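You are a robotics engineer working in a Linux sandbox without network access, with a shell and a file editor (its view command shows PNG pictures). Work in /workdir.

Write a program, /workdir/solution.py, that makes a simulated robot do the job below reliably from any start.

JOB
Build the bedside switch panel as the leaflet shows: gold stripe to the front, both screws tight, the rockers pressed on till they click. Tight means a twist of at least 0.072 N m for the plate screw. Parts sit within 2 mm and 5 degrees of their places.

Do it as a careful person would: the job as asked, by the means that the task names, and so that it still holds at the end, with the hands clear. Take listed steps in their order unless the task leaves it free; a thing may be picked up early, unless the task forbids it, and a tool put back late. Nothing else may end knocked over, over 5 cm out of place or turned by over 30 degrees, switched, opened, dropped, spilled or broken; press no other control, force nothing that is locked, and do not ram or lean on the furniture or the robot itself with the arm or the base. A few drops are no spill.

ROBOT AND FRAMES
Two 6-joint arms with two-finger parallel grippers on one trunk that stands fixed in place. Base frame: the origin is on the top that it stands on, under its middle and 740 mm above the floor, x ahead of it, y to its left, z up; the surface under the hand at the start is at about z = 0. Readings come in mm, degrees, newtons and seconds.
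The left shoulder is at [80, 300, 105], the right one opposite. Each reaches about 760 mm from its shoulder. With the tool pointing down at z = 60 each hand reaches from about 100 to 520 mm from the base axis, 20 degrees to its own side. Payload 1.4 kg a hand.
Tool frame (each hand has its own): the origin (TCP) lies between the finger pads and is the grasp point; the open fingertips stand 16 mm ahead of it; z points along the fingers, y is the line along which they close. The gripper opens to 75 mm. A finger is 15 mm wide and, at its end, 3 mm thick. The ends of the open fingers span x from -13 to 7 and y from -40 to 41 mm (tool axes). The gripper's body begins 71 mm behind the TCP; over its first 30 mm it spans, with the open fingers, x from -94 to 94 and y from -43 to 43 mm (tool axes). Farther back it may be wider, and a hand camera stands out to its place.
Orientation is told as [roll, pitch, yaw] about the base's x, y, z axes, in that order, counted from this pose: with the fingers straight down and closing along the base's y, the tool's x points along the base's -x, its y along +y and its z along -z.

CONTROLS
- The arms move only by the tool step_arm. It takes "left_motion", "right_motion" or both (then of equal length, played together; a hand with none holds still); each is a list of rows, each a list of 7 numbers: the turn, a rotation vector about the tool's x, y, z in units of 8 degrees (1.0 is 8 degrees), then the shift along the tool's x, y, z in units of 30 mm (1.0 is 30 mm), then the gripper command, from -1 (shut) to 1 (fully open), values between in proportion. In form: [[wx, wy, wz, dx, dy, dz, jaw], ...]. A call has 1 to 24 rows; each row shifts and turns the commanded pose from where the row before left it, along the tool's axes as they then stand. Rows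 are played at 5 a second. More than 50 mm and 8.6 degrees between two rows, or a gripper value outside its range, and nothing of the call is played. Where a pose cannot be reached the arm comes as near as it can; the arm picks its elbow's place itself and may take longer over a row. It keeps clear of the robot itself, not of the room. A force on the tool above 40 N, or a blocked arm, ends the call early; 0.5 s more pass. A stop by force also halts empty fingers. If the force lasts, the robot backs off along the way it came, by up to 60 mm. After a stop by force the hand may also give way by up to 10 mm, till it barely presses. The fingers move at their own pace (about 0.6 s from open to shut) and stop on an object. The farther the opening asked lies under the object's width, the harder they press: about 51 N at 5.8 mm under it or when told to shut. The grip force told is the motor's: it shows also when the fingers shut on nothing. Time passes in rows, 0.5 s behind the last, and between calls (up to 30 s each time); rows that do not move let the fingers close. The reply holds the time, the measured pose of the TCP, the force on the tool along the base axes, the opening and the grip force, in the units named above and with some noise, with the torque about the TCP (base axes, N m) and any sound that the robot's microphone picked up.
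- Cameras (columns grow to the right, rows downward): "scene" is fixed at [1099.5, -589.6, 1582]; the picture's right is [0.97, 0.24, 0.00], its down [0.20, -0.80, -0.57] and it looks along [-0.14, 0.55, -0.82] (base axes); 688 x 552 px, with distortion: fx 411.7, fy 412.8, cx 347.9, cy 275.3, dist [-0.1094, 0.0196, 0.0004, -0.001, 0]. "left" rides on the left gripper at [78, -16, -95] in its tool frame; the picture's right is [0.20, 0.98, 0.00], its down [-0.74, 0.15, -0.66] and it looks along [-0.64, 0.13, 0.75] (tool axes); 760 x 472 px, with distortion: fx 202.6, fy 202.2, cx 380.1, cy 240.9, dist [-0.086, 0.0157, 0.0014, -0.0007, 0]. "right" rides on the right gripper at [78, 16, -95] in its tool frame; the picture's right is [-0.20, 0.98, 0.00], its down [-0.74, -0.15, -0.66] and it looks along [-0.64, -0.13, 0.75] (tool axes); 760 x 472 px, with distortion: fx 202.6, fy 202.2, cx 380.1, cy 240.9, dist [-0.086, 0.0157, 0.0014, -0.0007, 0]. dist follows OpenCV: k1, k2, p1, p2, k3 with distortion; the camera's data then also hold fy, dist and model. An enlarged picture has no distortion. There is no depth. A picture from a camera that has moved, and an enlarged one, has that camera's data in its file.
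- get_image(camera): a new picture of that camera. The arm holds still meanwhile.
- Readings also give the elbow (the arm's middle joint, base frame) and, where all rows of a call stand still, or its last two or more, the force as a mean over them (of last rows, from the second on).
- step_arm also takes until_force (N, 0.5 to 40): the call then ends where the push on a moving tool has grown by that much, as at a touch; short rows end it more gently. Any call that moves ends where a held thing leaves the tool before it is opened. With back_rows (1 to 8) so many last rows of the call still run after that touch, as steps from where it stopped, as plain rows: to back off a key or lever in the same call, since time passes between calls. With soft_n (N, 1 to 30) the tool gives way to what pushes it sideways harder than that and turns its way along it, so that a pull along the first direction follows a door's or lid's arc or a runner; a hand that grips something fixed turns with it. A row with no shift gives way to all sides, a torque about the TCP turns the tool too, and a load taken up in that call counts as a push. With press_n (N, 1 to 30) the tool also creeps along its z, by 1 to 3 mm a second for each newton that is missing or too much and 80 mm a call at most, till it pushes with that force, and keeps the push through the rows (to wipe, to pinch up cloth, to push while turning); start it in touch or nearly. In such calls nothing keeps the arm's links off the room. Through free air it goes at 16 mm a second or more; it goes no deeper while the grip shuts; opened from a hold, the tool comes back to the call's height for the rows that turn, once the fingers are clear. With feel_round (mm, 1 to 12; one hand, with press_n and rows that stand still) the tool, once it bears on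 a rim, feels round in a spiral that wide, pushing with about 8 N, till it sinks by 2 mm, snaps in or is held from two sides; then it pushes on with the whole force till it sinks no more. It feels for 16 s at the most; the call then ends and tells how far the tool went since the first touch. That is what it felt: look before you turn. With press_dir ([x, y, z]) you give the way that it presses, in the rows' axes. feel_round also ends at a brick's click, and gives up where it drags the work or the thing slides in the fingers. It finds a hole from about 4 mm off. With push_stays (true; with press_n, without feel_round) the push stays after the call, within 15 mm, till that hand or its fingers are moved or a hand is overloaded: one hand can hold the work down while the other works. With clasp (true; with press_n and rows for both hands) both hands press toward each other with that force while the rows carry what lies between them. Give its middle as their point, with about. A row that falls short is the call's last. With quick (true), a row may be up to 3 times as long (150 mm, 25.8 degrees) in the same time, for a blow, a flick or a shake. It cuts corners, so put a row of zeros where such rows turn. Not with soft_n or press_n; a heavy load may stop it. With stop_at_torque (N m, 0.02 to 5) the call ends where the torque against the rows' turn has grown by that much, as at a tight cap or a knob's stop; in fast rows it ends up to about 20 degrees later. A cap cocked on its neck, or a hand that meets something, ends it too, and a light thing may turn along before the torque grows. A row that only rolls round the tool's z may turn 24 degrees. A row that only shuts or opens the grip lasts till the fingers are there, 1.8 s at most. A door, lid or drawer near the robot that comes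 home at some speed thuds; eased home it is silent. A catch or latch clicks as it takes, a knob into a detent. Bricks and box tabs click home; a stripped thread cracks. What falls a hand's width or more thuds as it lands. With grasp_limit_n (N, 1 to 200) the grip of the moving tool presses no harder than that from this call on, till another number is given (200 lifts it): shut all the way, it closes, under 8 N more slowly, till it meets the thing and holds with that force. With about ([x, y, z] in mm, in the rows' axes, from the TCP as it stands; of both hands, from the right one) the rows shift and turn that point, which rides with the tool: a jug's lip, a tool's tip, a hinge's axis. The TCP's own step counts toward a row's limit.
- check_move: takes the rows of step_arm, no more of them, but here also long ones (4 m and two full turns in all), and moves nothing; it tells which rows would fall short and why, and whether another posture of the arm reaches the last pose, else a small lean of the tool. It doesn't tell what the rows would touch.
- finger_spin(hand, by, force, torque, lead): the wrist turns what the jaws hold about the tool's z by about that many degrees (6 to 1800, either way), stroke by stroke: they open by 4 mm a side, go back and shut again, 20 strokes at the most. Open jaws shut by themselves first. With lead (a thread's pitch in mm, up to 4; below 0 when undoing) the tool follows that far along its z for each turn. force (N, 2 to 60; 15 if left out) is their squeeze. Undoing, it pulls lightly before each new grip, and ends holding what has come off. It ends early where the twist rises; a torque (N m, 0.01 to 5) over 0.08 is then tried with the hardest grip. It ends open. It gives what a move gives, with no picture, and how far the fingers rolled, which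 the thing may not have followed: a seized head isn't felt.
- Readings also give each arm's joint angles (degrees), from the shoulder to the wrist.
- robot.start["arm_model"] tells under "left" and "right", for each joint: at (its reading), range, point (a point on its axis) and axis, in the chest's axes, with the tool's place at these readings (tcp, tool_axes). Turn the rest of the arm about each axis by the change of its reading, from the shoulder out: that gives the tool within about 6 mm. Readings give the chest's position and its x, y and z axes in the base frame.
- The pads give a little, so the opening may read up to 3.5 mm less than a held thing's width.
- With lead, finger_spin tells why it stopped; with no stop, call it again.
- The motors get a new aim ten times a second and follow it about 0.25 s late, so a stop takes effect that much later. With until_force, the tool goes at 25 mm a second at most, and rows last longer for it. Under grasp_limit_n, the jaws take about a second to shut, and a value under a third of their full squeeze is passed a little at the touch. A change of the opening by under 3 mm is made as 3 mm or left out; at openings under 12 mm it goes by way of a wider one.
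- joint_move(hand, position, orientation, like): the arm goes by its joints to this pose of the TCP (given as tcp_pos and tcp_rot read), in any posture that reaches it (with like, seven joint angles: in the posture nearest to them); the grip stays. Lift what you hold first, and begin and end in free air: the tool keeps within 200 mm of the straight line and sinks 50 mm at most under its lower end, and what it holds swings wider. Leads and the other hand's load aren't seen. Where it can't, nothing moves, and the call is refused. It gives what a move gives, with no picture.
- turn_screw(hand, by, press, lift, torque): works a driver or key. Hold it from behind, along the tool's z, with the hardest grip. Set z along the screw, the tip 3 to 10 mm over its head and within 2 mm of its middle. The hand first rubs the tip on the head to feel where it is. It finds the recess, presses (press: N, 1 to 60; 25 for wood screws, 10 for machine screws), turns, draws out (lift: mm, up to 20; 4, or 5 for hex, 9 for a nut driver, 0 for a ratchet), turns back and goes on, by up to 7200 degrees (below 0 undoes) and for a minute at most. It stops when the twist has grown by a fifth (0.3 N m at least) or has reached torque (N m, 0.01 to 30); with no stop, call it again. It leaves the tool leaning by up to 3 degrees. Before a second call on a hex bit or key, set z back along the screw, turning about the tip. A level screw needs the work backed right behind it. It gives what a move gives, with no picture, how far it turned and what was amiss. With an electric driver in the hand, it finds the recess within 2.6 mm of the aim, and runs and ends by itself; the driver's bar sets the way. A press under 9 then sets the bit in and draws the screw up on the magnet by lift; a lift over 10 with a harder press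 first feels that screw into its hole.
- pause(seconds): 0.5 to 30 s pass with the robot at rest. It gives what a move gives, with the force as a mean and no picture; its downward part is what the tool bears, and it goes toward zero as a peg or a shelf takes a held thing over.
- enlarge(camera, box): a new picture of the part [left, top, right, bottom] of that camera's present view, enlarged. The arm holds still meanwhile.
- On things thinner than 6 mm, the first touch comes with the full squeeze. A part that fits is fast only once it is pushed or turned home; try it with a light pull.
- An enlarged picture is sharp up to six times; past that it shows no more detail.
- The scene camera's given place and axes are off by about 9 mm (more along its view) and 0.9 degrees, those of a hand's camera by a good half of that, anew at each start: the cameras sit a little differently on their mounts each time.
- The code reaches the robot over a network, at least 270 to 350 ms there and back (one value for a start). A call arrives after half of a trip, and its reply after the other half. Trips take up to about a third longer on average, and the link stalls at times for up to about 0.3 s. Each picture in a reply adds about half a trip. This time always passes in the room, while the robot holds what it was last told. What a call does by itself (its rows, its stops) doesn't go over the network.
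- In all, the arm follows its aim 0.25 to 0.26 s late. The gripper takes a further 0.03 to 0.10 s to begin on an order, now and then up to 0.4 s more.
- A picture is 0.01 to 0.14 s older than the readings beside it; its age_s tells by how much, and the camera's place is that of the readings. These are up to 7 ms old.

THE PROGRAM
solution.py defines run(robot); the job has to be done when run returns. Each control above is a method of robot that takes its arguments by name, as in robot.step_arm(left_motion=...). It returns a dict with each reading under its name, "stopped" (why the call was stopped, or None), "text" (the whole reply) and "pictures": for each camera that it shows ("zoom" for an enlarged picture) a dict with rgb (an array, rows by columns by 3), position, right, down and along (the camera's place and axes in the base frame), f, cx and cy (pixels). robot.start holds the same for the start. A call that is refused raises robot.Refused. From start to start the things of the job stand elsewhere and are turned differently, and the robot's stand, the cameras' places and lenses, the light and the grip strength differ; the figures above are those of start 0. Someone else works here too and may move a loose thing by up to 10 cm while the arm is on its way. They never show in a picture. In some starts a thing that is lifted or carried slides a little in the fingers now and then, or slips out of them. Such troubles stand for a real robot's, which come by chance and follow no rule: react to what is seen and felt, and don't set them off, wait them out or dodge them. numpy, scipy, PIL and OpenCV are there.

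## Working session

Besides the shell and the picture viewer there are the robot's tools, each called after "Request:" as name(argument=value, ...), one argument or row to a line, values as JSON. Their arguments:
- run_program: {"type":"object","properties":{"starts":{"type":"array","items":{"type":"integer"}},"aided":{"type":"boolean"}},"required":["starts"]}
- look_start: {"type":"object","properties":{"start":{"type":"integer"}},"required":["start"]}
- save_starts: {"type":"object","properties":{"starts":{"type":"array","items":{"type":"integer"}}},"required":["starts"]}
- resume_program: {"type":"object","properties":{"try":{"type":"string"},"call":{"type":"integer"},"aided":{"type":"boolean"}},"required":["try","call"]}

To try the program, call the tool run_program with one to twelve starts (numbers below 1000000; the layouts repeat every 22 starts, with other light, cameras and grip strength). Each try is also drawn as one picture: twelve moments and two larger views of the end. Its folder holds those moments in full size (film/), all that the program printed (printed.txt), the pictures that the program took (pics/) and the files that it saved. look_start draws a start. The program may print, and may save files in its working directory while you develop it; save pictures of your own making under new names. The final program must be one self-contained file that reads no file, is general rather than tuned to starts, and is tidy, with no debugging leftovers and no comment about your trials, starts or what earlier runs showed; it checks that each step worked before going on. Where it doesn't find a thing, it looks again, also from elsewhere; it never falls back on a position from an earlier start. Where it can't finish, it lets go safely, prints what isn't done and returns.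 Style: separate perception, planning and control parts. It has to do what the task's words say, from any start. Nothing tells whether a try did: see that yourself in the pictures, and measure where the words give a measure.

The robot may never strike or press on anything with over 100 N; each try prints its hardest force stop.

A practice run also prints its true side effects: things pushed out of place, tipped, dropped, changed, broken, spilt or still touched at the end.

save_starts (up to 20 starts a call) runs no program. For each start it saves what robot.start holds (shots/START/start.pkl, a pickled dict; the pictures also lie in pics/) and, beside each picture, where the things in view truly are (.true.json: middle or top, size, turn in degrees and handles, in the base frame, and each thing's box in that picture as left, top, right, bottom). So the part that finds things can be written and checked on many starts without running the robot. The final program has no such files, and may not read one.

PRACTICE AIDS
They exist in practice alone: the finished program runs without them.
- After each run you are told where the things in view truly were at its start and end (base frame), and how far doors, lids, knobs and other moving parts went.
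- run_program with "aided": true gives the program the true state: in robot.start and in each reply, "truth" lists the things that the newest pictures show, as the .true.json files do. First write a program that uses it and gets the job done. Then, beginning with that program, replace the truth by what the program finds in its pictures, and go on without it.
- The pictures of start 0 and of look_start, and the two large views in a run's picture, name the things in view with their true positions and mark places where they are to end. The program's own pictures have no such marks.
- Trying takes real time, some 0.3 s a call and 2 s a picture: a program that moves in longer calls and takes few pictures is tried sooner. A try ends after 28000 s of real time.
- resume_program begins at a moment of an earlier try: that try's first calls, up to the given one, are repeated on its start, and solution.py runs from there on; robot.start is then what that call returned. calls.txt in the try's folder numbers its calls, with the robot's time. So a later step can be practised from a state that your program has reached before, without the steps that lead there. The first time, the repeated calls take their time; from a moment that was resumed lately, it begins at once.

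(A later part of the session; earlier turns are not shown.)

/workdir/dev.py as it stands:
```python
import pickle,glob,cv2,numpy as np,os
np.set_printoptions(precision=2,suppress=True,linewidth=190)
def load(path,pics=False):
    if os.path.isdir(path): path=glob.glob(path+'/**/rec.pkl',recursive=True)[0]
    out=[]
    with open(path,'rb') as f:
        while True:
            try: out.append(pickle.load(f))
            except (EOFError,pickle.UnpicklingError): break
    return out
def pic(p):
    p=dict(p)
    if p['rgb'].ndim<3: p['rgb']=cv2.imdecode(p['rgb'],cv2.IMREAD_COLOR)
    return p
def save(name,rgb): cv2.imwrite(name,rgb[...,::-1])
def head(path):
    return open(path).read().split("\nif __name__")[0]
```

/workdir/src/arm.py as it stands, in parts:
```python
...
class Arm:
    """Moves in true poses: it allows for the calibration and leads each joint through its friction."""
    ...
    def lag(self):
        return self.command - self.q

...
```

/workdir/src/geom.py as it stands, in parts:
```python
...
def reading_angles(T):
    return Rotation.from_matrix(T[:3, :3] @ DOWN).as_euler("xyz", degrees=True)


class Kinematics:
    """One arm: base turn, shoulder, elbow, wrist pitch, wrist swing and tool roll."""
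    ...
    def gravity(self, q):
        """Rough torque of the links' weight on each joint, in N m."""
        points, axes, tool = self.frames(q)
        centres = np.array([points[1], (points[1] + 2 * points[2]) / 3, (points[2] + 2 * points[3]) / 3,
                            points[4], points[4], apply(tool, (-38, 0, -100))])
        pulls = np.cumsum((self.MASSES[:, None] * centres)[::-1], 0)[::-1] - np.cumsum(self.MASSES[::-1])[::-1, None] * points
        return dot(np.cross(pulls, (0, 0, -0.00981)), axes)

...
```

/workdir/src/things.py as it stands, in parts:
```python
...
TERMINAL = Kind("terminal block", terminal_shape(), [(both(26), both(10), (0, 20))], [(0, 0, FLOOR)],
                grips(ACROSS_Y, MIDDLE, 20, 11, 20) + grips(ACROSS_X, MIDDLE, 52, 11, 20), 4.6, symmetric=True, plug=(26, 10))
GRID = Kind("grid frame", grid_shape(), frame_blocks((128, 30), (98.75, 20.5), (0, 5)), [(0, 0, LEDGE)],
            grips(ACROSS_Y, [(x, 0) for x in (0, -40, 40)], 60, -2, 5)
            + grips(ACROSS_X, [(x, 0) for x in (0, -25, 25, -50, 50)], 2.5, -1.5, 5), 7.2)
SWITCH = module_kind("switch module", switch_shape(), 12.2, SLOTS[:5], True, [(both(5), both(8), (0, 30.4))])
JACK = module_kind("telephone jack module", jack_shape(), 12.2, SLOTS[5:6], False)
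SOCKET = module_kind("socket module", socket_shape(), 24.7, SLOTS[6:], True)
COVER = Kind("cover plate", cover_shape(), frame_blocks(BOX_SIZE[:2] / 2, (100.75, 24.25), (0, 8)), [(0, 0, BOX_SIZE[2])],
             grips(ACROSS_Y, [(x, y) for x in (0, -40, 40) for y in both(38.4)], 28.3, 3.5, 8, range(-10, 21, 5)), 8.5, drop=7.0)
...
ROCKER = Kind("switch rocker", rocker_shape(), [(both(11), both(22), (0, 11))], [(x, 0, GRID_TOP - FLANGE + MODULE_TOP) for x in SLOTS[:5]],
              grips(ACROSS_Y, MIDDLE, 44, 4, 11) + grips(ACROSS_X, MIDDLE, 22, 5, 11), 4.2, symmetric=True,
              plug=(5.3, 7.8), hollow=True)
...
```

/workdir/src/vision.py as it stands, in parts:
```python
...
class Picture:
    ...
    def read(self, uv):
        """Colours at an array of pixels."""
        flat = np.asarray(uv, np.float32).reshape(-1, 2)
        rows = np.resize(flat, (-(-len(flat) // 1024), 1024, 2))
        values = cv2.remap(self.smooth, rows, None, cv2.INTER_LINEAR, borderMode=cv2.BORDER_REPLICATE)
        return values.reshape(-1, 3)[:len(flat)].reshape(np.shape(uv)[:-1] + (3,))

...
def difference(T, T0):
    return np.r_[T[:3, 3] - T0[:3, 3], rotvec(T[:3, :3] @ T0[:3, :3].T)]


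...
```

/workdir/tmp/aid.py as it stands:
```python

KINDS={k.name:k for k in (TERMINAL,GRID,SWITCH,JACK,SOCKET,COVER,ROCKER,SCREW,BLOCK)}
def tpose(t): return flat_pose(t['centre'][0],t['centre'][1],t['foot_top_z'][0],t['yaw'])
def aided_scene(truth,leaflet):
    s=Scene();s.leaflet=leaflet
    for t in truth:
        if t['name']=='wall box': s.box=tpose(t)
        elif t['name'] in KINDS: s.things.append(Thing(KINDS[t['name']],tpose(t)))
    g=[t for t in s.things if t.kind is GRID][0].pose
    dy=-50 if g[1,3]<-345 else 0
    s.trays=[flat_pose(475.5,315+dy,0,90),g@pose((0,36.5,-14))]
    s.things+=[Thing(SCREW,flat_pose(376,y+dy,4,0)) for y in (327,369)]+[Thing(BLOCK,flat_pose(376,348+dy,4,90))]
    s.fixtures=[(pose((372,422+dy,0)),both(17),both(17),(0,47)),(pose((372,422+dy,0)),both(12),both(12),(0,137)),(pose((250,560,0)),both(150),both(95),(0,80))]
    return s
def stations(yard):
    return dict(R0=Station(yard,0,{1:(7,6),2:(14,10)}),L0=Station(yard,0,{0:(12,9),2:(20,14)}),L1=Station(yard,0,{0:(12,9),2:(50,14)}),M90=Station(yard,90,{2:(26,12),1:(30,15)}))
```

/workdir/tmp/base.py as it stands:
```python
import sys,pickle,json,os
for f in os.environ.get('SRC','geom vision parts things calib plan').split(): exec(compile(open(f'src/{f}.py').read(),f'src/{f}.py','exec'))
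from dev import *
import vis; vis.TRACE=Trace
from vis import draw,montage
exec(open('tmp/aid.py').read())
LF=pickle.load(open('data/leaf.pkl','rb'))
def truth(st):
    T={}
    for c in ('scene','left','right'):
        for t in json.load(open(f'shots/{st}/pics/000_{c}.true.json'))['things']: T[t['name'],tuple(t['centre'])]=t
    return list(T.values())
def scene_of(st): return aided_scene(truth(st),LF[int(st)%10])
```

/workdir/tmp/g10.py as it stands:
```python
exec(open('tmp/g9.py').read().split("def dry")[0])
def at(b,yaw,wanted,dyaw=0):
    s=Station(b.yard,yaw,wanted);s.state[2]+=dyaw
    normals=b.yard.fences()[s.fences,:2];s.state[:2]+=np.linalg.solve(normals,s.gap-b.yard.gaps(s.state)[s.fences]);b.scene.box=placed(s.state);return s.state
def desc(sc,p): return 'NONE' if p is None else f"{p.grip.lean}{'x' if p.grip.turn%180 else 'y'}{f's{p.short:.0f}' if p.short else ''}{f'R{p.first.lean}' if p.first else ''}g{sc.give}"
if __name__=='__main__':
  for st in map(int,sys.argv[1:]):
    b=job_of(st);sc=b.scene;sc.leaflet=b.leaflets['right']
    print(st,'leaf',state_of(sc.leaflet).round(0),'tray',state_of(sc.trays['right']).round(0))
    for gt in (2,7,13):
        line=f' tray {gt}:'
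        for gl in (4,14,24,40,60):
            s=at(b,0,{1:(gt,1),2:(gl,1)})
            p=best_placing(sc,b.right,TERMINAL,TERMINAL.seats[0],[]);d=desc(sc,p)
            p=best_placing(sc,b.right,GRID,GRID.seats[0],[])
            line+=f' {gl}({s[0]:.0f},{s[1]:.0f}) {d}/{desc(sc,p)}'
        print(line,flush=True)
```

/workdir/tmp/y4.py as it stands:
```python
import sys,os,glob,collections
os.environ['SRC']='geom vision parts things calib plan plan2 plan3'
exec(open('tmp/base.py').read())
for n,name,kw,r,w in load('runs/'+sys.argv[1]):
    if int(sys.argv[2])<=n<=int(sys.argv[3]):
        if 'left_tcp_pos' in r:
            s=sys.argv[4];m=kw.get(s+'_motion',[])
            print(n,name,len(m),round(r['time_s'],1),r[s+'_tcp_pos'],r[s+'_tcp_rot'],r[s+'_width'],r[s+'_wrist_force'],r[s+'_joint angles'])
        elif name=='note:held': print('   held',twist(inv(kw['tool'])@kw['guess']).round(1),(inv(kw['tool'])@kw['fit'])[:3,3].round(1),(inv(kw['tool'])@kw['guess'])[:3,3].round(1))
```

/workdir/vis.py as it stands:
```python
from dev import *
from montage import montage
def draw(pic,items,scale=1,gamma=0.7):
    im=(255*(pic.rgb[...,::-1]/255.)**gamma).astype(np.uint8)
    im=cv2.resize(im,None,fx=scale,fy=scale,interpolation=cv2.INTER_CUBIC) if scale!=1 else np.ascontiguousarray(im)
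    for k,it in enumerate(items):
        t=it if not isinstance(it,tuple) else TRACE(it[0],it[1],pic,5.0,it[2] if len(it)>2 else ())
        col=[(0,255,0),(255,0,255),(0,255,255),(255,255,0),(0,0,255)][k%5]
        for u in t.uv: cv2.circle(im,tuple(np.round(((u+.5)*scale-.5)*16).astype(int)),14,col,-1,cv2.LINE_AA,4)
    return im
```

```bash
cd /workdir
cat > tmp/p33.py <<'E'
import sys,os,glob
os.environ['SRC']='geom vision parts things calib plan plan2 plan3'
exec(open('tmp/base.py').read())
want=sys.argv[1];f=lambda v:' '.join(f'{x:4.1f}' for x in v);k=0
for run,L in pickle.load(open('data/notes35.pkl','rb')):
    for i,(n,name,kw) in enumerate(L):
        if name=='choice': g=kw['grip'];k=0
        if name=='insert' and want in kw['kind'] and not('47' in run and n>1720):
            lg=kw['log'];ok=not(L[i+1][1]=='land' and k<7) and k<7
            if len(sys.argv)<3 or not ok or k: print(run[14:],n,f"{g[1]}/{g[0]} s{kw['short']}",k,'OK' if ok else '--',' >'.join(f(v) for v in lg[:5]))
            k+=1
E
./py tmp/p33.py rocker
```

```text
44 872 15/0 s0.0 0 OK -1.9  0.5  9.5 >-1.4  0.2  4.1 > 0.3 -0.8  4.0 > 1.8 -0.4  0.7 > 1.7 -0.1  1.0
44 898 10/0 s0.0 0 OK -1.8  2.5 10.1 >-2.4  2.5  3.2 > 1.9 -0.5  3.0 > 1.7 -0.1  0.5 > 1.5  0.0  0.6
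44 924 5/0 s0.0 0 OK -1.7  1.3  7.8 >-1.1  2.2  6.0 > 1.0 -0.2  3.3 > 1.4  0.2  0.8 > 1.2  0.2  0.9
44 954 0/0 s0.0 0 OK -0.8  1.5 10.1 >-1.6  2.0  3.5 > 1.3 -0.1  3.2 > 1.7 -0.2  0.6 > 1.9 -0.1  0.5
44 983 0/0 s0.0 0 OK -1.9  0.9 10.5 >-1.4  0.9  4.4 >-1.3  0.1  3.1 > 0.3  0.2  0.7 > 0.1  0.1  0.7
45 1062 0/270 s0.0 0 OK -0.7  0.7  8.0 >-2.4  1.8  3.4 >-0.3  1.8  1.4 >-0.8  2.1 -1.6 >-0.5  1.8 -1.1
45 1096 5/0 s0.0 0 OK -1.5  1.1  8.0 >-0.2  0.6  3.3 > 0.4 -0.4  3.5 > 0.5  0.4  0.6 > 0.9  0.4  1.5
45 1123 0/0 s0.0 0 -- -0.2  2.3  8.2 >-1.4  3.1  3.8 >-0.6  2.3  3.6 >-0.5  2.8  3.1 > 0.4  3.7  4.2
45 1134 0/0 s0.0 1 -- -2.3  0.4  8.7 >-2.9  0.4  3.8 >-2.2  1.0  3.7 >-2.4 -0.1  3.3 >-2.2  0.9  4.2
45 1145 0/0 s0.0 2 -- -1.5 -0.2  8.0 >-2.2  0.6  3.9 >-1.9  1.4  3.8 >-1.8  1.1  3.3 >-1.5  1.8  4.3
45 1156 0/0 s0.0 3 -- -1.4 -1.7  9.6 >-0.9 -1.0  3.9 >-1.0 -1.0  3.6 >-0.8 -1.0  3.4 >-0.5 -0.9  4.4
45 1165 0/0 s0.0 4 -- -2.2 -0.4  9.2 >-1.8  0.1  5.1 >-1.4  0.7  3.3 >-1.5  0.3  3.1 >-1.5  0.3  4.0
45 1174 0/0 s0.0 5 -- -1.8 -0.0  9.0 >-2.2  0.4  3.8 >-1.9 -0.6  3.8 >-1.6 -0.2  2.9 >-0.7  0.8  4.0
45 1183 0/0 s0.0 6 --  0.0 -1.0 11.5 > 0.5 -0.8  4.2 > 1.2  0.4  3.2 > 0.7 -0.3  3.6 > 1.0 -0.2  4.4
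45 1192 0/0 s0.0 7 -- -1.5 -1.2  8.0 >-2.0 -0.5  3.9 >-2.0 -0.7  3.5 >-1.7 -0.2  3.2 >-1.4  0.3  4.0
45 1323 10/0 s0.0 0 OK -1.9  1.8  9.0 >-1.9  2.1  4.3 > 1.5  0.4  3.6 > 0.9  0.3  0.7 > 0.9  0.0  1.4
45 1347 0/0 s0.0 0 OK -2.2  1.7  7.7 >-0.7  1.7  5.0 > 1.5  0.1  3.9 > 0.5  1.2  0.1 > 0.8  1.1  0.9
45 1373 0/0 s0.0 0 OK -2.3  0.9 10.1 >-2.7  2.6  3.6 > 0.6  1.3  3.3 > 0.0  0.6  0.5 >-0.3  0.1  0.6
47 1598 0/0 s0.0 0 OK -1.7  2.4  9.8 >-2.1  2.3  2.7 >-0.6  2.3  1.7 >17.2 -5.8 -0.9 >19.4 -6.6 -0.4
47 1623 0/0 s0.0 0 -- -1.2  2.2  9.7 >-2.8  3.0  3.0 >-1.6  3.7  2.0 >-1.5  1.5  2.3 >-0.8  3.0  3.2
47 1636 0/0 s0.0 1 -- -0.6 -0.1 11.3 >-0.2  0.9  4.7 > 0.1  0.5  3.3 >-0.0 -0.2  3.0 > 0.5  0.8  3.8
47 1652 0/0 s0.0 2 OK -2.7 -0.5  8.9 >-0.1 -0.9  3.5 > 0.4  0.3  2.6 > 0.7  0.2  1.1 > 0.9  0.1  1.2
47 1683 0/0 s0.0 0 OK -0.1  1.5  8.6 >-0.8  1.4  3.6 > 1.3 -1.0  2.5 > 1.1 -0.1  0.1 > 1.7 -0.4  0.3
47 1713 0/0 s0.0 0 OK -0.6  1.8 11.9 >-1.4  2.1  4.3 > 1.5  1.3  2.2 > 0.2  0.5 -0.1 > 0.6  0.9  0.4
48 1000 0/270 s0.0 0 OK  0.7  0.5 11.6 >-0.2  1.5  2.8 >-0.1  1.4  1.8 >-0.3  1.4 -0.2 > 0.4  1.2  0.6
48 1036 5/0 s0.0 0 OK -0.9  0.8  9.9 >-2.4  1.9  3.7 > 1.3 -1.0  3.4 > 1.4 -0.5  0.5 > 1.6 -1.5  1.2
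48 1066 0/0 s0.0 0 OK -0.6  0.8  7.6 >-1.7  1.0  3.8 > 0.1 -2.3  2.4 > 0.6 -0.8  0.4 > 0.6 -1.6  1.1
48 1091 0/0 s0.0 0 --  0.4  0.6  9.6 >-2.4  1.1  3.9 >-1.8 -0.1  3.5 >-1.2  0.1  2.8 >-1.5 -0.7  4.0
48 1102 0/0 s0.0 1 -- -1.8  1.3 11.1 >-2.9  0.4  4.2 >-2.1  0.0  3.2 >-1.4  0.7  2.8 >-1.7  0.1  3.6
48 1111 0/0 s0.0 2 -- -1.7 -0.3  9.3 >-2.8 -0.8  4.5 >-2.5 -0.2  4.0 >-1.9  0.7  3.7 >-2.3 -1.1  4.6
48 1120 0/0 s0.0 3 -- -0.5 -1.1  8.1 >-1.4 -1.6  4.3 >-1.7 -1.9  3.8 >-0.8 -0.7  3.5 >-1.1 -1.6  4.3
48 1133 0/0 s0.0 4 --  0.3  0.9  9.5 >-1.3  1.6  5.7 > 2.9 -3.6  4.8 > 3.1 -2.3  2.9 > 3.5 -3.6  3.4
48 1146 0/0 s0.0 5 OK -0.5  1.2 11.4 >-0.2 -1.0  4.5 > 0.1 -1.6  2.7 > 0.4 -0.6  0.7 > 0.5 -1.4  1.3
48 1175 0/0 s0.0 0 OK  0.3  1.2 10.4 >-1.5  1.7  4.6 >-1.0 -1.9  3.1 >-0.7 -1.1  0.6 >-0.3 -1.2  0.7
49 973 0/90 s0.0 0 OK -4.7 -0.1  2.7 >-3.1  0.4  2.1 >-1.8  0.7  1.3 >-0.8  1.5 -1.3 >-1.0  1.0 -0.6
49 1005 10/0 s0.0 0 OK -1.3  1.4  8.0 >-1.6  2.1  3.4 > 1.6 -0.7  3.5 > 1.4  0.1  0.7 > 1.5 -0.4  1.1
49 1036 10/0 s0.0 0 OK -0.5  0.7  8.1 >-1.3  1.8  3.2 > 1.0 -0.3  3.2 > 1.0 -0.1  0.5 > 1.0 -0.2  0.9
49 1255 -5/0 s0.0 0 -- -2.9  1.2  8.6 >-1.9  1.6  4.1 >-2.0  0.8  4.2 >-3.2  1.4  3.7 >-3.6  1.1  4.5
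49 1268 -5/0 s0.0 1 -- -1.4  0.6  9.0 >-2.0  1.3  3.9 >-2.2  0.2  4.1 >-3.1  1.3  4.0 >-3.2  1.8  4.7
49 1286 -5/0 s0.0 2 OK  1.1 -0.9  9.0 >-0.7 -0.2  4.1 >-0.1  0.5  3.8 >-0.8  0.9  1.8 >-0.4  1.3  2.1
49 1307 0/0 s0.0 0 -- -2.6  1.3  9.5 >-2.8  1.8  3.3 >-2.3  1.2  3.3 >-3.3  1.9  3.0 >-3.8  1.5  3.6
49 1318 0/0 s0.0 1 -- -0.9  1.4  9.2 >-2.6  2.2  3.4 >-2.3  1.5  3.3 >-3.1  2.4  3.1 >-3.2  2.9  3.7
49 1336 0/0 s0.0 2 OK -0.2 -2.1 11.6 >-1.7 -0.1  3.7 >-1.5  0.3  3.3 >-2.3  0.8  1.4 >-1.9  1.3  1.9
61 863 20/0 s0.0 0 OK -1.8  1.1  8.5 >-2.3  1.7  3.3 >-1.7 -2.3  3.4 > 1.4  0.5 -0.1 > 1.6 -0.0  0.4
61 898 15/0 s0.0 0 OK -1.6  1.3  9.8 >-1.3  0.4  6.2 >-0.7 -1.8  3.5 > 0.9  0.3 -0.1 > 0.4 -1.4 -0.1
61 926 10/0 s0.0 0 OK -0.8  2.0 11.0 >-0.4  1.4  5.4 > 0.6 -0.8  2.8 > 1.0  0.2  0.4 > 0.9 -0.6  1.2
61 955 10/0 s0.0 0 OK -1.6  0.7  9.0 >-1.1  1.2  3.8 >-0.1 -0.9  2.7 > 0.5  0.3 -0.1 > 0.4 -0.2  0.3
61 978 5/0 s0.0 0 -- -1.1  0.0 10.4 >-2.3  0.5  3.7 >-3.1 -1.0  3.1 >-1.7  0.2  2.8 >-2.1 -0.5  3.5
61 991 5/0 s0.0 1 OK -2.3  0.0  9.1 >-1.7 -0.0  4.5 >-1.8 -1.9  2.7 >-0.5 -0.7  0.3 >-1.6 -2.0  0.7
63 1045 0/270 s0.0 0 OK -0.3  0.1 10.8 >-1.6 -0.9  3.6 >-1.3 -2.0  2.8 >-0.8 -0.8  0.3 >-0.7 -2.0  1.2
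63 1070 5/0 s0.0 0 OK -1.6  1.2  8.2 >-2.3  1.5  3.8 > 0.6 -0.6  3.4 > 0.8 -0.4  0.8 > 0.8 -0.7  1.1
63 1097 5/0 s0.0 0 OK -0.9  1.7  8.7 >-2.0  2.3  3.7 > 1.4 -0.4  3.4 > 1.2 -0.0  0.5 > 0.9 -0.4  1.0
63 1123 0/0 s0.0 0 OK -1.9  2.3 10.5 >-0.7  1.3  5.5 > 0.1 -0.5  2.9 > 0.5  0.1  0.7 > 0.3 -0.8  1.0
63 1155 0/0 s0.0 0 OK -0.8  0.8 10.4 >-0.4  0.8  4.8 >-0.6  0.1  3.9 >-0.7  0.5  0.3 >-0.9 -0.1  0.6
```

```bash
cd /workdir; ./py tmp/a1.py 035_start49 941 975 land,msg,seat,held,sight | cut -c1-200; ./py tmp/a1.py 035_start49 1036 1135 seat,check,box,msg,choice,held | cut -c1-160; for s in 44 49 55; do echo == $s; ./py tmp/a1.py 035_start$s 0 1400 msg | grep -v snap | cut -c1-230 | head -12; done
```

```text
943 sight switch -3.1 1.6 -0.5 0.0 0.0 -0.1 | 0.57 140
945 land miss=(1.4 3.3 3.7)
947 land miss=(0.8 1.9 3.4)
949 land miss=(-0.9 -0.5 0.8)
952 held switch 1.3 1.0 -1.1 0.0 0.0 -0.0 | 0.57 114
954 held switch -0.2 0.5 -0.5 2.7 0.2 0.3 | 0.69 102
954 seat switch -0.6 -0.7 0.5 0.3 -0.2 0.2 | 0.55 767
956 land miss=(1.5 2.1 6.2)
958 land miss=(1.7 0.9 4.6)
960 land miss=(-3.6 2.5 -6.4)
962 land miss=(4.9 0.0 7.0)
963 held switch 0.0 -0.0 -0.0 0.0 0.0 0.0 | 0.62 102
963 seat switch -0.5 0.6 -0.0 0.1 -0.2 -0.0 | 0.61 683
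972 step_arm heard: snap
1039 check switch 0.4 0.2 0.2 -0.2 -0.2 0.4 | 0.70 211
1039 choice switch rocker 0.0 5.0 [0. 0.] 0.0 None False -5
1052 held switch 0.3 -0.5 0.4 0.0 0.0 0.0 | 0.69 253
1054 held switch -0.7 0.0 0.8 -0.0 0.0 0.0 | 0.70 201
1054 seat switch -1.5 2.1 -0.7 -0.0 -0.0 1.3 | 0.27 666
1070 box  -1.7 -7.6 0.5 -0.1 -0.3 2.9 | 0.67 485
1078 box  2.0 -4.1 -0.3 0.1 -0.5 1.4 | 0.64 488
1089 box  0.6 -3.6 -0.2 -0.0 -0.0 0.5 | 0.71 512
1098 box  1.1 -5.0 0.8 0.3 -0.1 -0.1 | 0.67 496
1105 box  -0.5 -3.9 0.3 0.2 -0.1 -1.2 | 0.72 399
1113 box  1.0 -0.5 0.6 0.2 -0.2 -0.8 | 0.75 387
1117 box  -1.4 0.6 0.1 -0.3 -0.4 0.9 | 0.67 539
1117 choice switch rocker 0.0 0.0 [0. 0.] 0.0 None False -5
1125 held switch 0.5 -0.4 0.2 -0.0 0.0 0.0 | 0.67 252
1127 held switch -0.1 -0.2 -1.9 0.0 0.0 -0.0 | 0.64 213
1127 seat switch -3.5 4.3 -0.4 0.0 0.0 -1.7 | 0.18 512
== 44
34 step_arm the right upper arm leant on something, up to 9 N
356 step_arm stopped in row 1 (left hand): the force on the tool passed its limit at 40 N (the readings are from after the stop); the commanded pose is now the measured one
577 step_arm stopped in row 11 (left hand): the torque grew by the amount asked; the commanded pose is now the measured one
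800 step_arm stopped in row 15 (left hand): the torque grew by the amount asked; the commanded pose is now the measured one
844 step_arm stopped in row 9 (left hand): the torque grew by the amount asked; the commanded pose is now the measured one
== 49
625 step_arm stopped in row 11 (left hand): the torque grew by the amount asked; the commanded pose is now the measured one
856 step_arm stopped in row 6 (left hand): the torque grew by the amount asked; the commanded pose is now the measured one
881 step_arm stopped in row 10 (left hand): the torque grew by the amount asked; the commanded pose is now the measured one
907 step_arm stopped in row 8 (left hand): the torque grew by the amount asked; the commanded pose is now the measured one
929 step_arm stopped in row 3 (left hand): the force on the tool passed its limit at 40 N (the readings are from after the stop); the commanded pose is now the measured one
== 55
369 step_arm stopped in row 8 (left hand): the held thing left the tool; the commanded pose is now the measured one
1052 step_arm stopped in row 4 (left hand): the force on the tool passed its limit at 40 N (the readings are from after the stop); the commanded pose is now the measured one
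```

```bash
cd /workdir; ./py tmp/a2.py 035_start49 3 520 954 963 1039 1054 1127 1070; ./py tmp/y4.py 035_start49 954 966 left | cut -c1-200;  ./py tmp/y4.py 035_start49 924 932 left | cut -c1-200; ./py tmp/y4.py 035_start44 350 358 left | cut -c1-200; ./py tmp/a1.py 035_start44 345 365 land,sight,held,choice,misgrip| cut -c1-200
```

```text
   held [  -2.3    1.    20.  -127.2  127.2   -0.1] [-2.9  1.3 20.4] [-2.3  1.  20. ]
955 step_arm 5 2526.3 [468.7, 95.0, 80.9] [-6.0, 8.5, 85.4] 21.3 [2.9, -1.0, 0.2] [18.9, 31.4, 0.0, 76.6, 64.0, 83.3, 105.2]
956 step_arm 4 2528.3 [468.6, 94.9, 80.0] [-6.9, 8.9, 85.6] 21.3 [4.2, -0.3, 2.9] [18.9, 30.5, 0.0, 78.6, 62.0, 83.2, 105.5]
957 step_arm 5 2530.4 [468.2, 95.7, 91.4] [-6.8, 8.7, 85.2] 21.3 [-0.3, -0.2, -1.2] [18.8, 30.4, 0.0, 75.9, 64.9, 83.3, 105.0]
958 step_arm 3 2532.2 [468.6, 96.7, 81.4] [-6.9, 8.4, 85.2] 21.3 [4.0, -1.3, 1.3] [18.8, 30.4, 0.0, 78.2, 62.6, 83.6, 105.0]
959 step_arm 5 2534.4 [468.5, 95.9, 90.2] [-6.6, 8.7, 85.9] 21.3 [-2.2, 0.2, -2.6] [18.8, 30.4, 0.0, 76.3, 64.6, 83.3, 105.7]
960 step_arm 3 2536.1 [473.5, 94.8, 92.9] [-8.1, 8.9, 84.8] 21.3 [-1.8, -0.3, -1.8] [18.7, 30.4, 0.0, 75.9, 63.7, 83.3, 104.7]
961 step_arm 3 2537.9 [465.0, 97.2, 87.0] [-5.7, 8.6, 85.9] 21.3 [3.1, -1.0, 0.4] [18.8, 30.4, 0.0, 76.9, 65.0, 83.2, 105.6]
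962 step_arm 4 2539.9 [465.4, 97.1, 79.3] [-6.2, 8.6, 85.2] 21.3 [2.8, -0.8, 1.4] [18.7, 30.4, 0.0, 78.8, 62.7, 83.2, 104.9]
   held [  -2.9    1.3   20.4 -125.9  126.    -3.5] [-2.9  1.3 20.4] [-2.9  1.3 20.4]
964 step_arm 4 2543.3 [467.7, 96.9, 78.4] [-7.1, 8.8, 85.9] 21.3 [2.8, -1.1, 4.8] [18.8, 29.8, 0.0, 79.9, 61.1, 83.4, 105.8]
965 step_arm 3 2545.0 [467.0, 97.4, 77.4] [-7.0, 8.7, 85.9] 21.3 [0.1, -0.1, 3.0] [18.8, 29.8, 0.0, 80.1, 61.0, 83.5, 105.7]
966 step_arm 6 2547.4 [468.3, 96.7, 76.8] [-7.4, 8.6, 85.8] 21.3 [0.6, 0.2, 7.5] [18.8, 29.9, 0.0, 80.2, 60.6, 83.6, 105.7]
924 step_arm 14 2454.1 [346.7, 104.2, 72.5] [-0.7, 0.0, 58.9] 17.8 [3.2, 3.3, 5.3] [27.0, 16.8, 0.0, 97.2, 65.3, 89.9, 85.9]
926 step_arm 4 2457.1 [339.6, 97.4, 78.3] [0.5, 1.7, 58.9] 17.8 [-2.8, 2.7, -1.2] [27.8, 17.1, 0.0, 95.8, 67.6, 88.3, 86.6]
927 step_arm 4 2459.0 [343.2, 94.7, 75.9] [-0.9, 1.9, 58.4] 17.8 [2.7, 1.2, 10.7] [27.8, 17.1, 0.0, 96.4, 65.8, 88.0, 86.2]
928 step_arm 4 2461.0 [339.5, 97.9, 77.0] [0.7, 1.6, 58.8] 17.8 [-2.1, 1.7, -1.5] [27.8, 17.2, 0.0, 95.9, 67.6, 88.4, 86.6]
929 step_arm 4 2462.8 [339.0, 98.0, 72.4] [0.2, 1.8, 58.9] 17.8 [-0.6, 0.6, 2.0] [27.7, 16.9, 0.0, 97.4, 66.0, 88.3, 86.6]
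930 step_arm 3 2464.5 [339.9, 97.2, 78.0] [0.8, 1.8, 58.7] 17.8 [-2.7, 1.3, -0.8] [27.8, 17.6, 0.0, 95.3, 68.0, 88.3, 86.5]
931 joint_move 0 2465.8 [340.3, 97.5, 78.2] [0.7, 1.8, 58.8] 17.8 [-0.4, 0.0, -0.1] [27.7, 17.5, 0.0, 95.3, 68.0, 88.3, 86.5]
932 step_arm 4 2467.8 [338.6, 97.4, 72.1] [-0.5, 1.7, 58.7] 17.8 [3.0, 0.0, 7.1] [27.8, 16.3, 0.0, 98.3, 65.0, 88.2, 86.6]
350 step_arm 19 799.1 [402.8, 265.9, 69.5] [4.2, -26.1, 82.6] 58.8 [3.1, -1.4, 0.8] [11.1, 21.5, 0.0, 91.3, 73.8, 115.6, 96.2]
352 step_arm 5 801.7 [397.1, 265.9, 51.7] [5.8, -25.8, 82.0] 58.8 [-1.0, 0.4, 1.1] [11.1, 22.3, 0.0, 94.3, 71.4, 115.2, 96.3]
353 step_arm 4 803.3 [396.9, 264.2, 41.3] [6.0, -25.9, 81.7] 58.8 [0.8, 0.7, 0.8] [11.4, 23.0, 0.0, 95.8, 69.4, 115.3, 96.4]
354 step_arm 4 805.0 [396.1, 267.1, 52.8] [5.8, -26.1, 82.3] 58.8 [-0.8, -0.5, -2.1] [11.1, 22.1, 0.0, 94.5, 71.5, 115.5, 96.5]
355 step_arm 5 806.9 [393.9, 264.6, 38.3] [5.9, -25.8, 81.8] 58.8 [0.3, 0.1, 0.7] [11.4, 22.5, 0.0, 97.2, 68.4, 115.2, 96.3]
356 step_arm 2 808.1 [395.2, 265.2, 39.9] [5.5, -25.9, 82.0] 46.1 [-0.7, 0.0, -0.3] [11.3, 22.3, 0.0, 97.0, 68.3, 115.4, 96.3]
357 step_arm 7 810.3 [392.3, 265.9, 73.1] [6.0, -25.9, 81.7] 46.2 [-0.3, 0.6, -2.6] [11.3, 20.5, 0.0, 91.8, 75.8, 115.4, 96.3]
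   held [  11.2    0.    35.7   -0.  -155.1    0. ] [10.   0.1 34.7] [11.2  0.  35.7]
349 choice socket module 0.0 25.0 [0. 0.] 0.0 None False -5
351 sight socket -0.1 -0.4 0.4 -0.1 0.0 0.3 | 0.69 449
353 land miss=(-1.5 1.1 -1.6)
355 land miss=(1.3 0.2 1.2)
358 held socket -0.1 0.6 1.4 -0.7 -0.1 2.4 | 0.68 457
361 held socket 0.0 -0.0 0.0 0.0 0.0 0.0 | 0.60 376
363 land miss=(1.3 -0.8 0.6)
365 land miss=(1.2 0.8 -1.3)
```

View /workdir/tmp/m1.png

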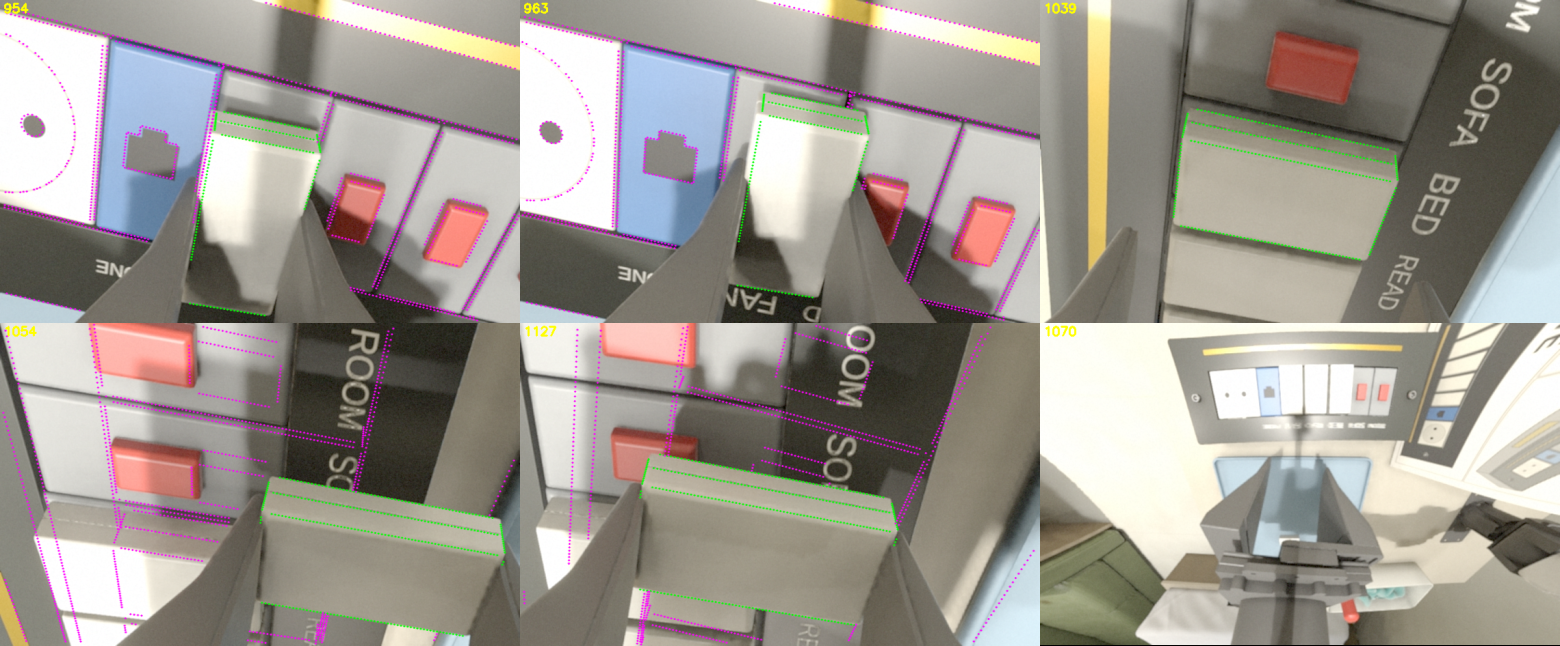

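```bash
cd /workdir; ./py tmp/y4.py 035_start49 1036 1054 left | cut -c1-200; ./py tmp/a1.py 035_start49 1030 1054 land,sight,stock; ./py tmp/a1.py 035_start49 1054 1072 stock,find,push| cut -c1-400; ./py tmp/y4.py 035_start49 1115 1127 left | cut -c1-200
```

```text
1036 step_arm 4 2701.5 [421.3, 99.2, 75.0] [-1.0, -9.1, -2.9] 43.2 [0.0, -0.3, 3.0] [27.7, 33.1, 0.0, 72.2, 66.0, 92.9, 24.6]
1037 step_arm 2 2703.3 [421.2, 99.0, 75.1] [-1.0, -9.1, -2.9] 52.1 [0.2, 0.9, 0.7] [27.7, 33.1, 0.0, 72.2, 66.0, 92.9, 24.5]
1038 step_arm 6 2705.7 [421.8, 98.8, 104.9] [-1.2, -9.4, -2.8] 52.1 [-3.6, 1.4, -1.9] [27.7, 33.2, 0.0, 65.3, 72.5, 92.9, 24.5]
1040 step_arm 19 2712.7 [484.4, 365.6, 44.8] [-2.3, -6.4, -91.5] 56.2 [-1.5, -0.8, 0.2] [-5.4, 38.6, 0.0, 70.3, 74.1, 83.9, -97.2]
1042 step_arm 4 2715.9 [489.5, 367.2, 28.3] [-0.4, -6.4, -92.0] 56.2 [2.3, -0.1, -0.1] [-5.6, 38.5, 0.0, 74.2, 68.6, 83.7, -97.7]
1043 step_arm 4 2717.9 [488.4, 368.1, 18.9] [-0.4, -6.2, -91.9] 56.2 [0.7, -2.8, 6.0] [-5.6, 38.6, 0.0, 76.2, 66.4, 83.9, -97.6]
1044 step_arm 5 2720.0 [489.1, 368.3, 34.2] [-0.7, -6.1, -91.5] 56.2 [-2.5, -1.1, -1.5] [-5.6, 38.5, 0.0, 72.8, 70.0, 84.0, -97.2]
1045 step_arm 4 2722.0 [489.3, 369.6, 19.2] [-0.4, -6.4, -92.1] 56.2 [-0.8, -0.4, 1.1] [-5.9, 38.9, 0.0, 75.6, 66.8, 83.7, -98.1]
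1046 step_arm 5 2724.2 [489.5, 368.5, 31.4] [-0.8, -6.1, -91.5] 56.2 [-0.9, -0.7, -1.7] [-5.6, 38.8, 0.0, 73.0, 69.8, 84.0, -97.3]
1047 step_arm 4 2726.2 [490.1, 370.4, 20.0] [-0.1, -6.3, -91.9] 56.2 [3.0, 0.0, 0.5] [-6.0, 38.8, 0.0, 75.6, 66.6, 83.8, -97.9]
1048 step_arm 5 2728.4 [488.8, 368.4, 30.8] [-0.9, -6.2, -91.6] 56.2 [-0.7, 0.3, -1.1] [-5.6, 38.8, 0.0, 73.2, 69.7, 84.0, -97.4]
1049 step_arm 3 2730.1 [486.6, 369.9, 20.1] [-0.9, -6.5, -91.9] 56.2 [1.3, -0.5, 2.3] [-6.0, 38.8, 0.0, 75.6, 67.4, 83.7, -98.0]
1050 step_arm 2 2732.4 [488.1, 370.3, 20.1] [-0.6, -6.4, -92.0] 43.2 [2.3, -0.2, 2.0] [-6.0, 38.8, 0.0, 75.7, 67.1, 83.7, -98.2]
1051 step_arm 7 2735.0 [487.2, 368.3, 47.4] [-1.6, -6.4, -92.3] 43.2 [0.7, -0.9, -1.8] [-5.7, 38.7, 0.0, 69.5, 74.3, 83.9, -98.2]
   held [  -0.9    0.    18.6   -0.  -174.9    0. ] [-1.5  0.3 18.2] [-0.9  0.  18.6]
1053 step_arm 19 2741.0 [394.8, 130.1, 80.8] [0.0, -10.5, -2.0] 43.2 [4.5, 3.9, 1.0] [26.1, 23.2, 0.0, 85.7, 61.6, 94.3, 23.7]
   held [  -1.5    0.3   18.2   -0.  -174.9   -0. ] [-1.   0.4 17.3] [-1.5  0.3 18.2]
1041 sight switch -2.9 1.0 -0.5 -0.1 -0.0 -0.0 | 0.60 267
1043 land miss=(0.4 2.8 2.1)
1045 land miss=(-0.4 0.7 1.8)
1047 land miss=(-1.0 -0.1 1.8)
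1049 land miss=(2.7 0.4 1.8)
1068 find what=tray fit=(478.5 316.1 -0.3 89.8) support=0.66
1068 stock sci(376,421,90) scl(377,351,90) swr(488,366,-90) swr(490,421,-90)
1068 find what=leaflet fit=(305.7 -19.0 -0.2 89.9) support=0.59
1115 joint_move 0 2913.4 [407.7, 325.7, 196.2] [0.2, -21.3, 3.8] 0.0 [-2.3, 0.0, -2.1] [-4.2, 8.7, 0.0, 78.9, 71.0, 90.1, -0.3]
1116 step_arm 18 2918.2 [459.1, 168.7, 115.4] [-2.8, 16.0, 76.4] 0.0 [-3.6, 1.3, -1.0] [6.1, 32.3, 0.0, 69.5, 77.5, 73.8, 83.0]
1118 step_arm 15 2924.6 [443.7, 276.9, 101.2] [-7.2, -6.3, -10.3] 56.2 [1.1, 0.4, 1.3] [1.0, 30.5, 0.0, 70.6, 73.8, 81.8, -9.4]
1119 step_arm 15 2928.7 [491.1, 367.1, 48.7] [0.0, -1.0, -91.7] 56.2 [0.4, 0.8, 1.3] [-3.5, 37.3, 0.0, 72.2, 70.6, 89.0, -95.1]
1121 step_arm 5 2932.0 [488.3, 367.2, 30.4] [-0.1, -1.5, -91.4] 56.2 [1.1, 0.4, 1.7] [-3.7, 37.4, 0.0, 76.2, 66.6, 88.6, -95.1]
1122 step_arm 4 2933.9 [489.0, 368.3, 20.9] [-0.1, -1.2, -91.1] 56.2 [-0.3, -0.6, 1.5] [-3.7, 38.1, 0.0, 77.3, 64.8, 88.8, -94.8]
1123 step_arm 2 2936.1 [489.2, 368.6, 20.7] [-0.1, -1.1, -91.0] 43.2 [-0.2, -1.1, 3.7] [-3.7, 38.1, 0.0, 77.3, 64.7, 88.9, -94.8]
1124 step_arm 7 2938.7 [488.4, 364.4, 48.0] [-1.2, -1.6, -91.3] 43.2 [-0.1, 0.9, -2.9] [-3.4, 37.9, 0.0, 71.3, 72.1, 88.5, -94.7]
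   held [  -1.5   -0.    19.3    0.  -179.9   -0. ] [-1.9  0.5 19.1] [-1.5 -0.  19.3]
1126 step_arm 18 2944.7 [389.3, 109.2, 87.7] [-6.1, -6.0, -5.7] 42.9 [3.3, -1.9, 1.1] [26.2, 26.1, 0.0, 80.3, 65.7, 86.4, 20.5]
   held [  -1.9    0.5   19.1   -0.  -179.9   -0. ] [-1.6  0.5 20.9] [-1.9  0.5 19.1]
```

```bash
cd /workdir; cat > tmp/y9.py <<'E'
import sys,os,glob,collections
os.environ['SRC']='geom vision parts things calib plan plan2 plan3'
exec(open('tmp/base.py').read())
for run,L in pickle.load(open('data/notes35.pkl','rb')):
    if run.endswith(sys.argv[1]):
        for n,name,kw in L:
            if int(sys.argv[2])<=n<=int(sys.argv[3]) and 'tool' in kw: print(n,name,'tool',kw['tool'][:3,3].round(1),reading_angles(kw['tool']).round(1),'fit',kw['fit'][:3,3].round(1),'guess',kw['guess'][:3,3].round(1))
E
./py tmp/y9.py 49 1020 1054; ./py tmp/y9.py 49 1120 1127; ./py tmp/y5.py 035_start49 1053 1053
```

```text
1021 held tool [486.2 311.1  50.7] [ 1.1 -9.7 89.1] fit [485.3 313.8  30.8] guess [485.8 312.9  30.4]
1023 held tool [415.6 101.5  83.7] [ -4.7 -16.   -0.7] fit [420.4 100.3  64.2] guess [420.4 100.3  64.2]
1023 seat tool [415.6 101.5  83.7] [ -4.7 -16.   -0.7] fit [424.3  97.5  56.4] guess [423.2  97.1  55.5]
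1028 held tool [418.5  99.8  83.7] [ -5.1 -17.2  -1. ] fit [423.7  98.4  64.3] guess [423.7  98.4  64.3]
1028 seat tool [418.5  99.8  83.7] [ -5.1 -17.2  -1. ] fit [424.2  97.8  56.2] guess [424.3  97.5  56.4]
1039 check tool [422.3  97.7 105.6] [ -0.2 -10.4  -1.3] fit [425.2  98.3  55.9] guess [424.8  98.   55.7]
1041 sight tool [483.5 367.9  46.7] [ -1.8  -5.  -90.3] fit [487.2 368.8   3.5] guess [490.1 367.8   4. ]
1052 held tool [486.  371.8  49. ] [ -1.3  -5.1 -90.7] fit [485.9 368.7  31. ] guess [485.6 369.2  30.7]
1054 held tool [395.8 129.8  81.7] [  1.  -11.6  -0.4] fit [400.3 130.5  64.9] guess [400.9 130.5  64.1]
1054 seat tool [395.8 129.8  81.7] [  1.  -11.6  -0.4] fit [398.4 101.   54.8] guess [399.9  98.9  55.5]
1120 sight tool [490.3 368.2  51.8] [  0.5   0.2 -90.3] fit [486.3 367.2   4.5] guess [488.3 366.    4. ]
1125 held tool [486.7 368.2  50. ] [ -0.8  -0.3 -89.8] fit [487.  366.2  30.9] guess [486.5 366.6  30.6]
1127 held tool [390.9 109.3  87.9] [-4.8 -7.  -4. ] fit [394.9 107.7  67.4] guess [395.1 107.9  69.2]
1127 seat tool [390.9 109.3  87.9] [-4.8 -7.  -4. ] fit [391.4 111.1  55.1] guess [394.9 106.8  55.5]
tool [486.  371.8  49. ] [ -1.3  -5.1 -90.7] held [ -1.1   1.  -90.8]
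    [489.  367.7  54.6] [ -1.2  -5.7 -91.4] [ -5.3  38.5  68.3  75.1  84.5 -96.8] 57.4
    [486.1 364.9  44. ] [ -1.4  -5.4 -90.2] [ -4.9  38.2  71.2  72.5  84.8 -95.2] 63.6
    [484.7 358.6  45.6] [ -1.3  -5.1 -87.8] [ -4.   37.7  71.7  72.1  84.9 -91.9] 64.5
    [480.3 341.2  49.8] [ -0.9  -4.6 -81.4] [ -1.5  36.5  72.8  71.1  85.3 -83. ] 66.9
    [474.6 321.2  54.2] [ -0.4  -4.4 -74.2] [  1.2  35.1  74.   70.   85.7 -73. ] 69.6
    [468.2 300.5  58.4] [  0.2  -4.4 -67.1] [  3.9  33.8  75.2  68.9  86.1 -63.1] 72.4
    [461.1 279.3  62.3] [  0.7  -4.8 -59.9] [  6.6  32.4  76.4  67.7  86.6 -53.2] 75.3
    [453.5 257.7  66. ] [  1.   -5.5 -52.8] [  9.2  31.   77.7  66.6  87.  -43.4] 78.2
    [445.5 235.7  69.5] [  1.1  -6.4 -45.6] [ 11.9  29.7  78.9  65.5  87.4 -33.5] 81.1
    [437.1 213.5  72.9] [  0.9  -7.4 -38.5] [ 14.6  28.3  80.1  64.4  87.8 -23.6] 84.1
    [428.4 191.1  76.2] [  0.3  -8.6 -31.3] [ 17.3  27.   81.3  63.3  88.3 -13.8] 87.1
    [419.4 168.8  79.5] [ -0.6  -9.7 -24. ] [20.  25.6 82.5 62.2 88.7 -4. ] 90.2
    [410.4 146.5  82.8] [ -2.  -10.7 -16.8] [22.6 24.3 83.8 61.1 89.1  5.7] 93.3
    [401.1 124.5  86.3] [ -3.7 -11.6  -9.5] [25.3 22.9 85.  60.  89.5 15.5] 96.4
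    [395.7 111.7  88.4] [ -4.9 -11.9  -5.1] [26.8 22.1 85.7 59.3 89.8 21.2] 98.3
    [393.2 105.9  89.4] [ -5.5 -12.   -3.2] [27.5 21.8 86.  59.1 89.9 23.8] 99.2
    [392.  103.3  89.9] [ -5.8 -12.   -2.3] [27.9 21.6 86.1 58.9 89.9 25. ] 99.5
    [391.5 102.1  90.1] [ -5.9 -12.1  -1.9] [28.  21.5 86.2 58.9 90.  25.5] 99.7
    [391.5 102.1  90.1] [ -5.9 -12.1  -1.9] [28.  21.5 86.2 58.9 90.  25.5] 99.7
1053 [394.8, 130.1, 80.8] [0.0, -10.5, -2.0] [26.1, 23.2, 0.0, 85.7, 61.6, 94.3, 23.7]
```

```bash
cd /workdir; cat > tmp/y10.py <<'E'
import sys,os,glob,collections
os.environ['SRC']='geom vision parts things calib plan plan2 plan3'
exec(open('tmp/base.py').read())
K={k.name:k for k in (TERMINAL,GRID,SWITCH,JACK,SOCKET,COVER,ROCKER)}
for run,L in pickle.load(open('data/notes35.pkl','rb')):
    line='';first=False;M=[];big=[]
    for n,name,kw in L:
        if name=='choice': first=True
        if name=='land': M.append(kw['miss'])
        if name=='seat' and first and kw['kind'] in K:
            first=False;k=K[kw['kind']];d=(kw['tool']@kw['held']-kw['guess'])[:3,3]-(k.entry+18)*Z
            line+=f" {k.name[:1] if k is not ROCKER else 'r'}{d[2]:+.0f}";big.append(np.abs(difference(kw['fit'],kw['guess'])[:2]).max())
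    M=np.array(M)
    if len(M): print(run[9:],line,'| land z',M[:,2].mean().round(1),M[:,2].std().round(1),'xy',np.hypot(*M[:,:2].T).mean().round(1),len(M),'| seat jumps',np.sort(big)[-3:].round(1))
D=pickle.load(open('data/q35.pkl','rb'))
for run in D:
    v=D[run]['left']
    if len(v)<100: continue
    dq=np.diff(v[:,1:7],axis=0);lag=(v[1:,7:]-v[1:,1:7]);K_=Kinematics('left');g=np.array([np.abs(K_.gravity(q)) for q in v[1:,1:7]]);model=Arm.FRICTION[0]+Arm.FRICTION[1]*g
    s=''
    for j in (0,1,2,3,4):
        for sg in (-1,1):
            m=(sg*dq[:,j]>2)&(np.abs(lag[:,j])<3.5)&(sg*lag[:,j]>0);e=(lag[m,j]-sg*model[m,j]);s+=f' {np.median(e):+.2f}({e.std():.2f})'
        s+=' |'
    print(run[9:],s)
E
./py tmp/y10.py
```

```text
start19  t+0 g-1 s-1 s+2 s+3 s+2 s-0 t+3 s+1 c-3 | land z -0.1 1.5 xy 1.2 63 | seat jumps [1.6 2.6 3.4]
start2  t+1 g-0 s+0 s+1 s+1 s-0 s+1 t+1 s+0 c-4 | land z 0.1 1.2 xy 1.6 86 | seat jumps [1.3 1.7 4. ]
start44  t-0 g-3 s+1 s+2 s+1 s+1 s-1 t+2 s+1 c-3 r+0 r+0 r+1 r+1 r+0 | land z -0.3 1.7 xy 1.1 83 | seat jumps [1.6 2.  2.1]
start45  t+2 g-1 s-0 s+1 s+2 s-1 s+2 t+1 s-0 c-3 r-1 r+2 r+2 r+1 r-2 r-1 | land z -0.1 2.0 xy 1.7 166 | seat jumps [2.2 2.6 3.7]
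start47  t+0 g-0 s+2 s+2 s+0 s+2 s+2 t+4 s+1 c-3 r+2 r+3 r+2 r+2 r+2 r+1 r+3 r+1 r-3 r+2 | land z -2.4 2.2 xy 1.9 290 | seat jumps [2.4 2.5 9. ]
start48  t-1 g-0 s-1 s+2 s-0 s+1 s+2 t+2 s+1 c-4 r-3 r+3 r+3 r+1 r-1 | land z -0.1 2.2 xy 1.5 160 | seat jumps [2.  2.1 3.2]
start49  t+2 g+1 s+1 s+2 s+2 s-3 s-0 t-2 s-1 c-2 r-14 r-11 r-14 r-13 r-10 r-3 r-9 | land z 0.1 2.6 xy 1.5 160 | seat jumps [3.1 4.3 5.9]
start51  t-2 g+0 s-2 s-0 s-0 s-1 s-1 t+3 s+1 c-2 | land z 0.0 1.8 xy 1.5 163 | seat jumps [1.5 1.5 2.5]
start53  t+1 g-1 s+0 s+2 s+2 s+1 s+2 t+2 s+0 c-4 | land z -0.3 1.8 xy 1.4 136 | seat jumps [1.7 1.9 2.9]
start55  t-1 g-5 s+0 s+2 s+2 s+1 s-3 t+1 s+1 c-3 | land z 0.5 2.1 xy 1.6 535 | seat jumps [1.8 2.1 2.5]
start61  t-2 g-1 s-1 s+1 s+2 s+1 s-2 t+3 s+1 c-4 r+0 r+0 r+4 r+1 r+1 | land z 0.1 1.8 xy 1.4 93 | seat jumps [1.8 1.9 2.1]
start63  t-0 g+0 s-1 s+2 s+1 s+2 s-1 t+1 s-1 c-5 r-1 r+4 r-3 r+2 r+2 | land z 0.1 1.7 xy 1.3 97 | seat jumps [2.3 2.9 3.3]Traceback (most recent call last):
  File "/workdir/tmp/y10.py", line 19, in <module>
    dq=np.diff(v[:,1:7],axis=0);lag=(v[1:,7:]-v[1:,1:7]);K_=Kinematics('left');g=np.array([np.abs(K_.gravity(q)) for q in v[1:,1:7]]);model=Arm.FRICTION[0]+Arm.FRICTION[1]*g
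                                                                                                                                            ^^^
NameError: name 'Arm' is not defined
```

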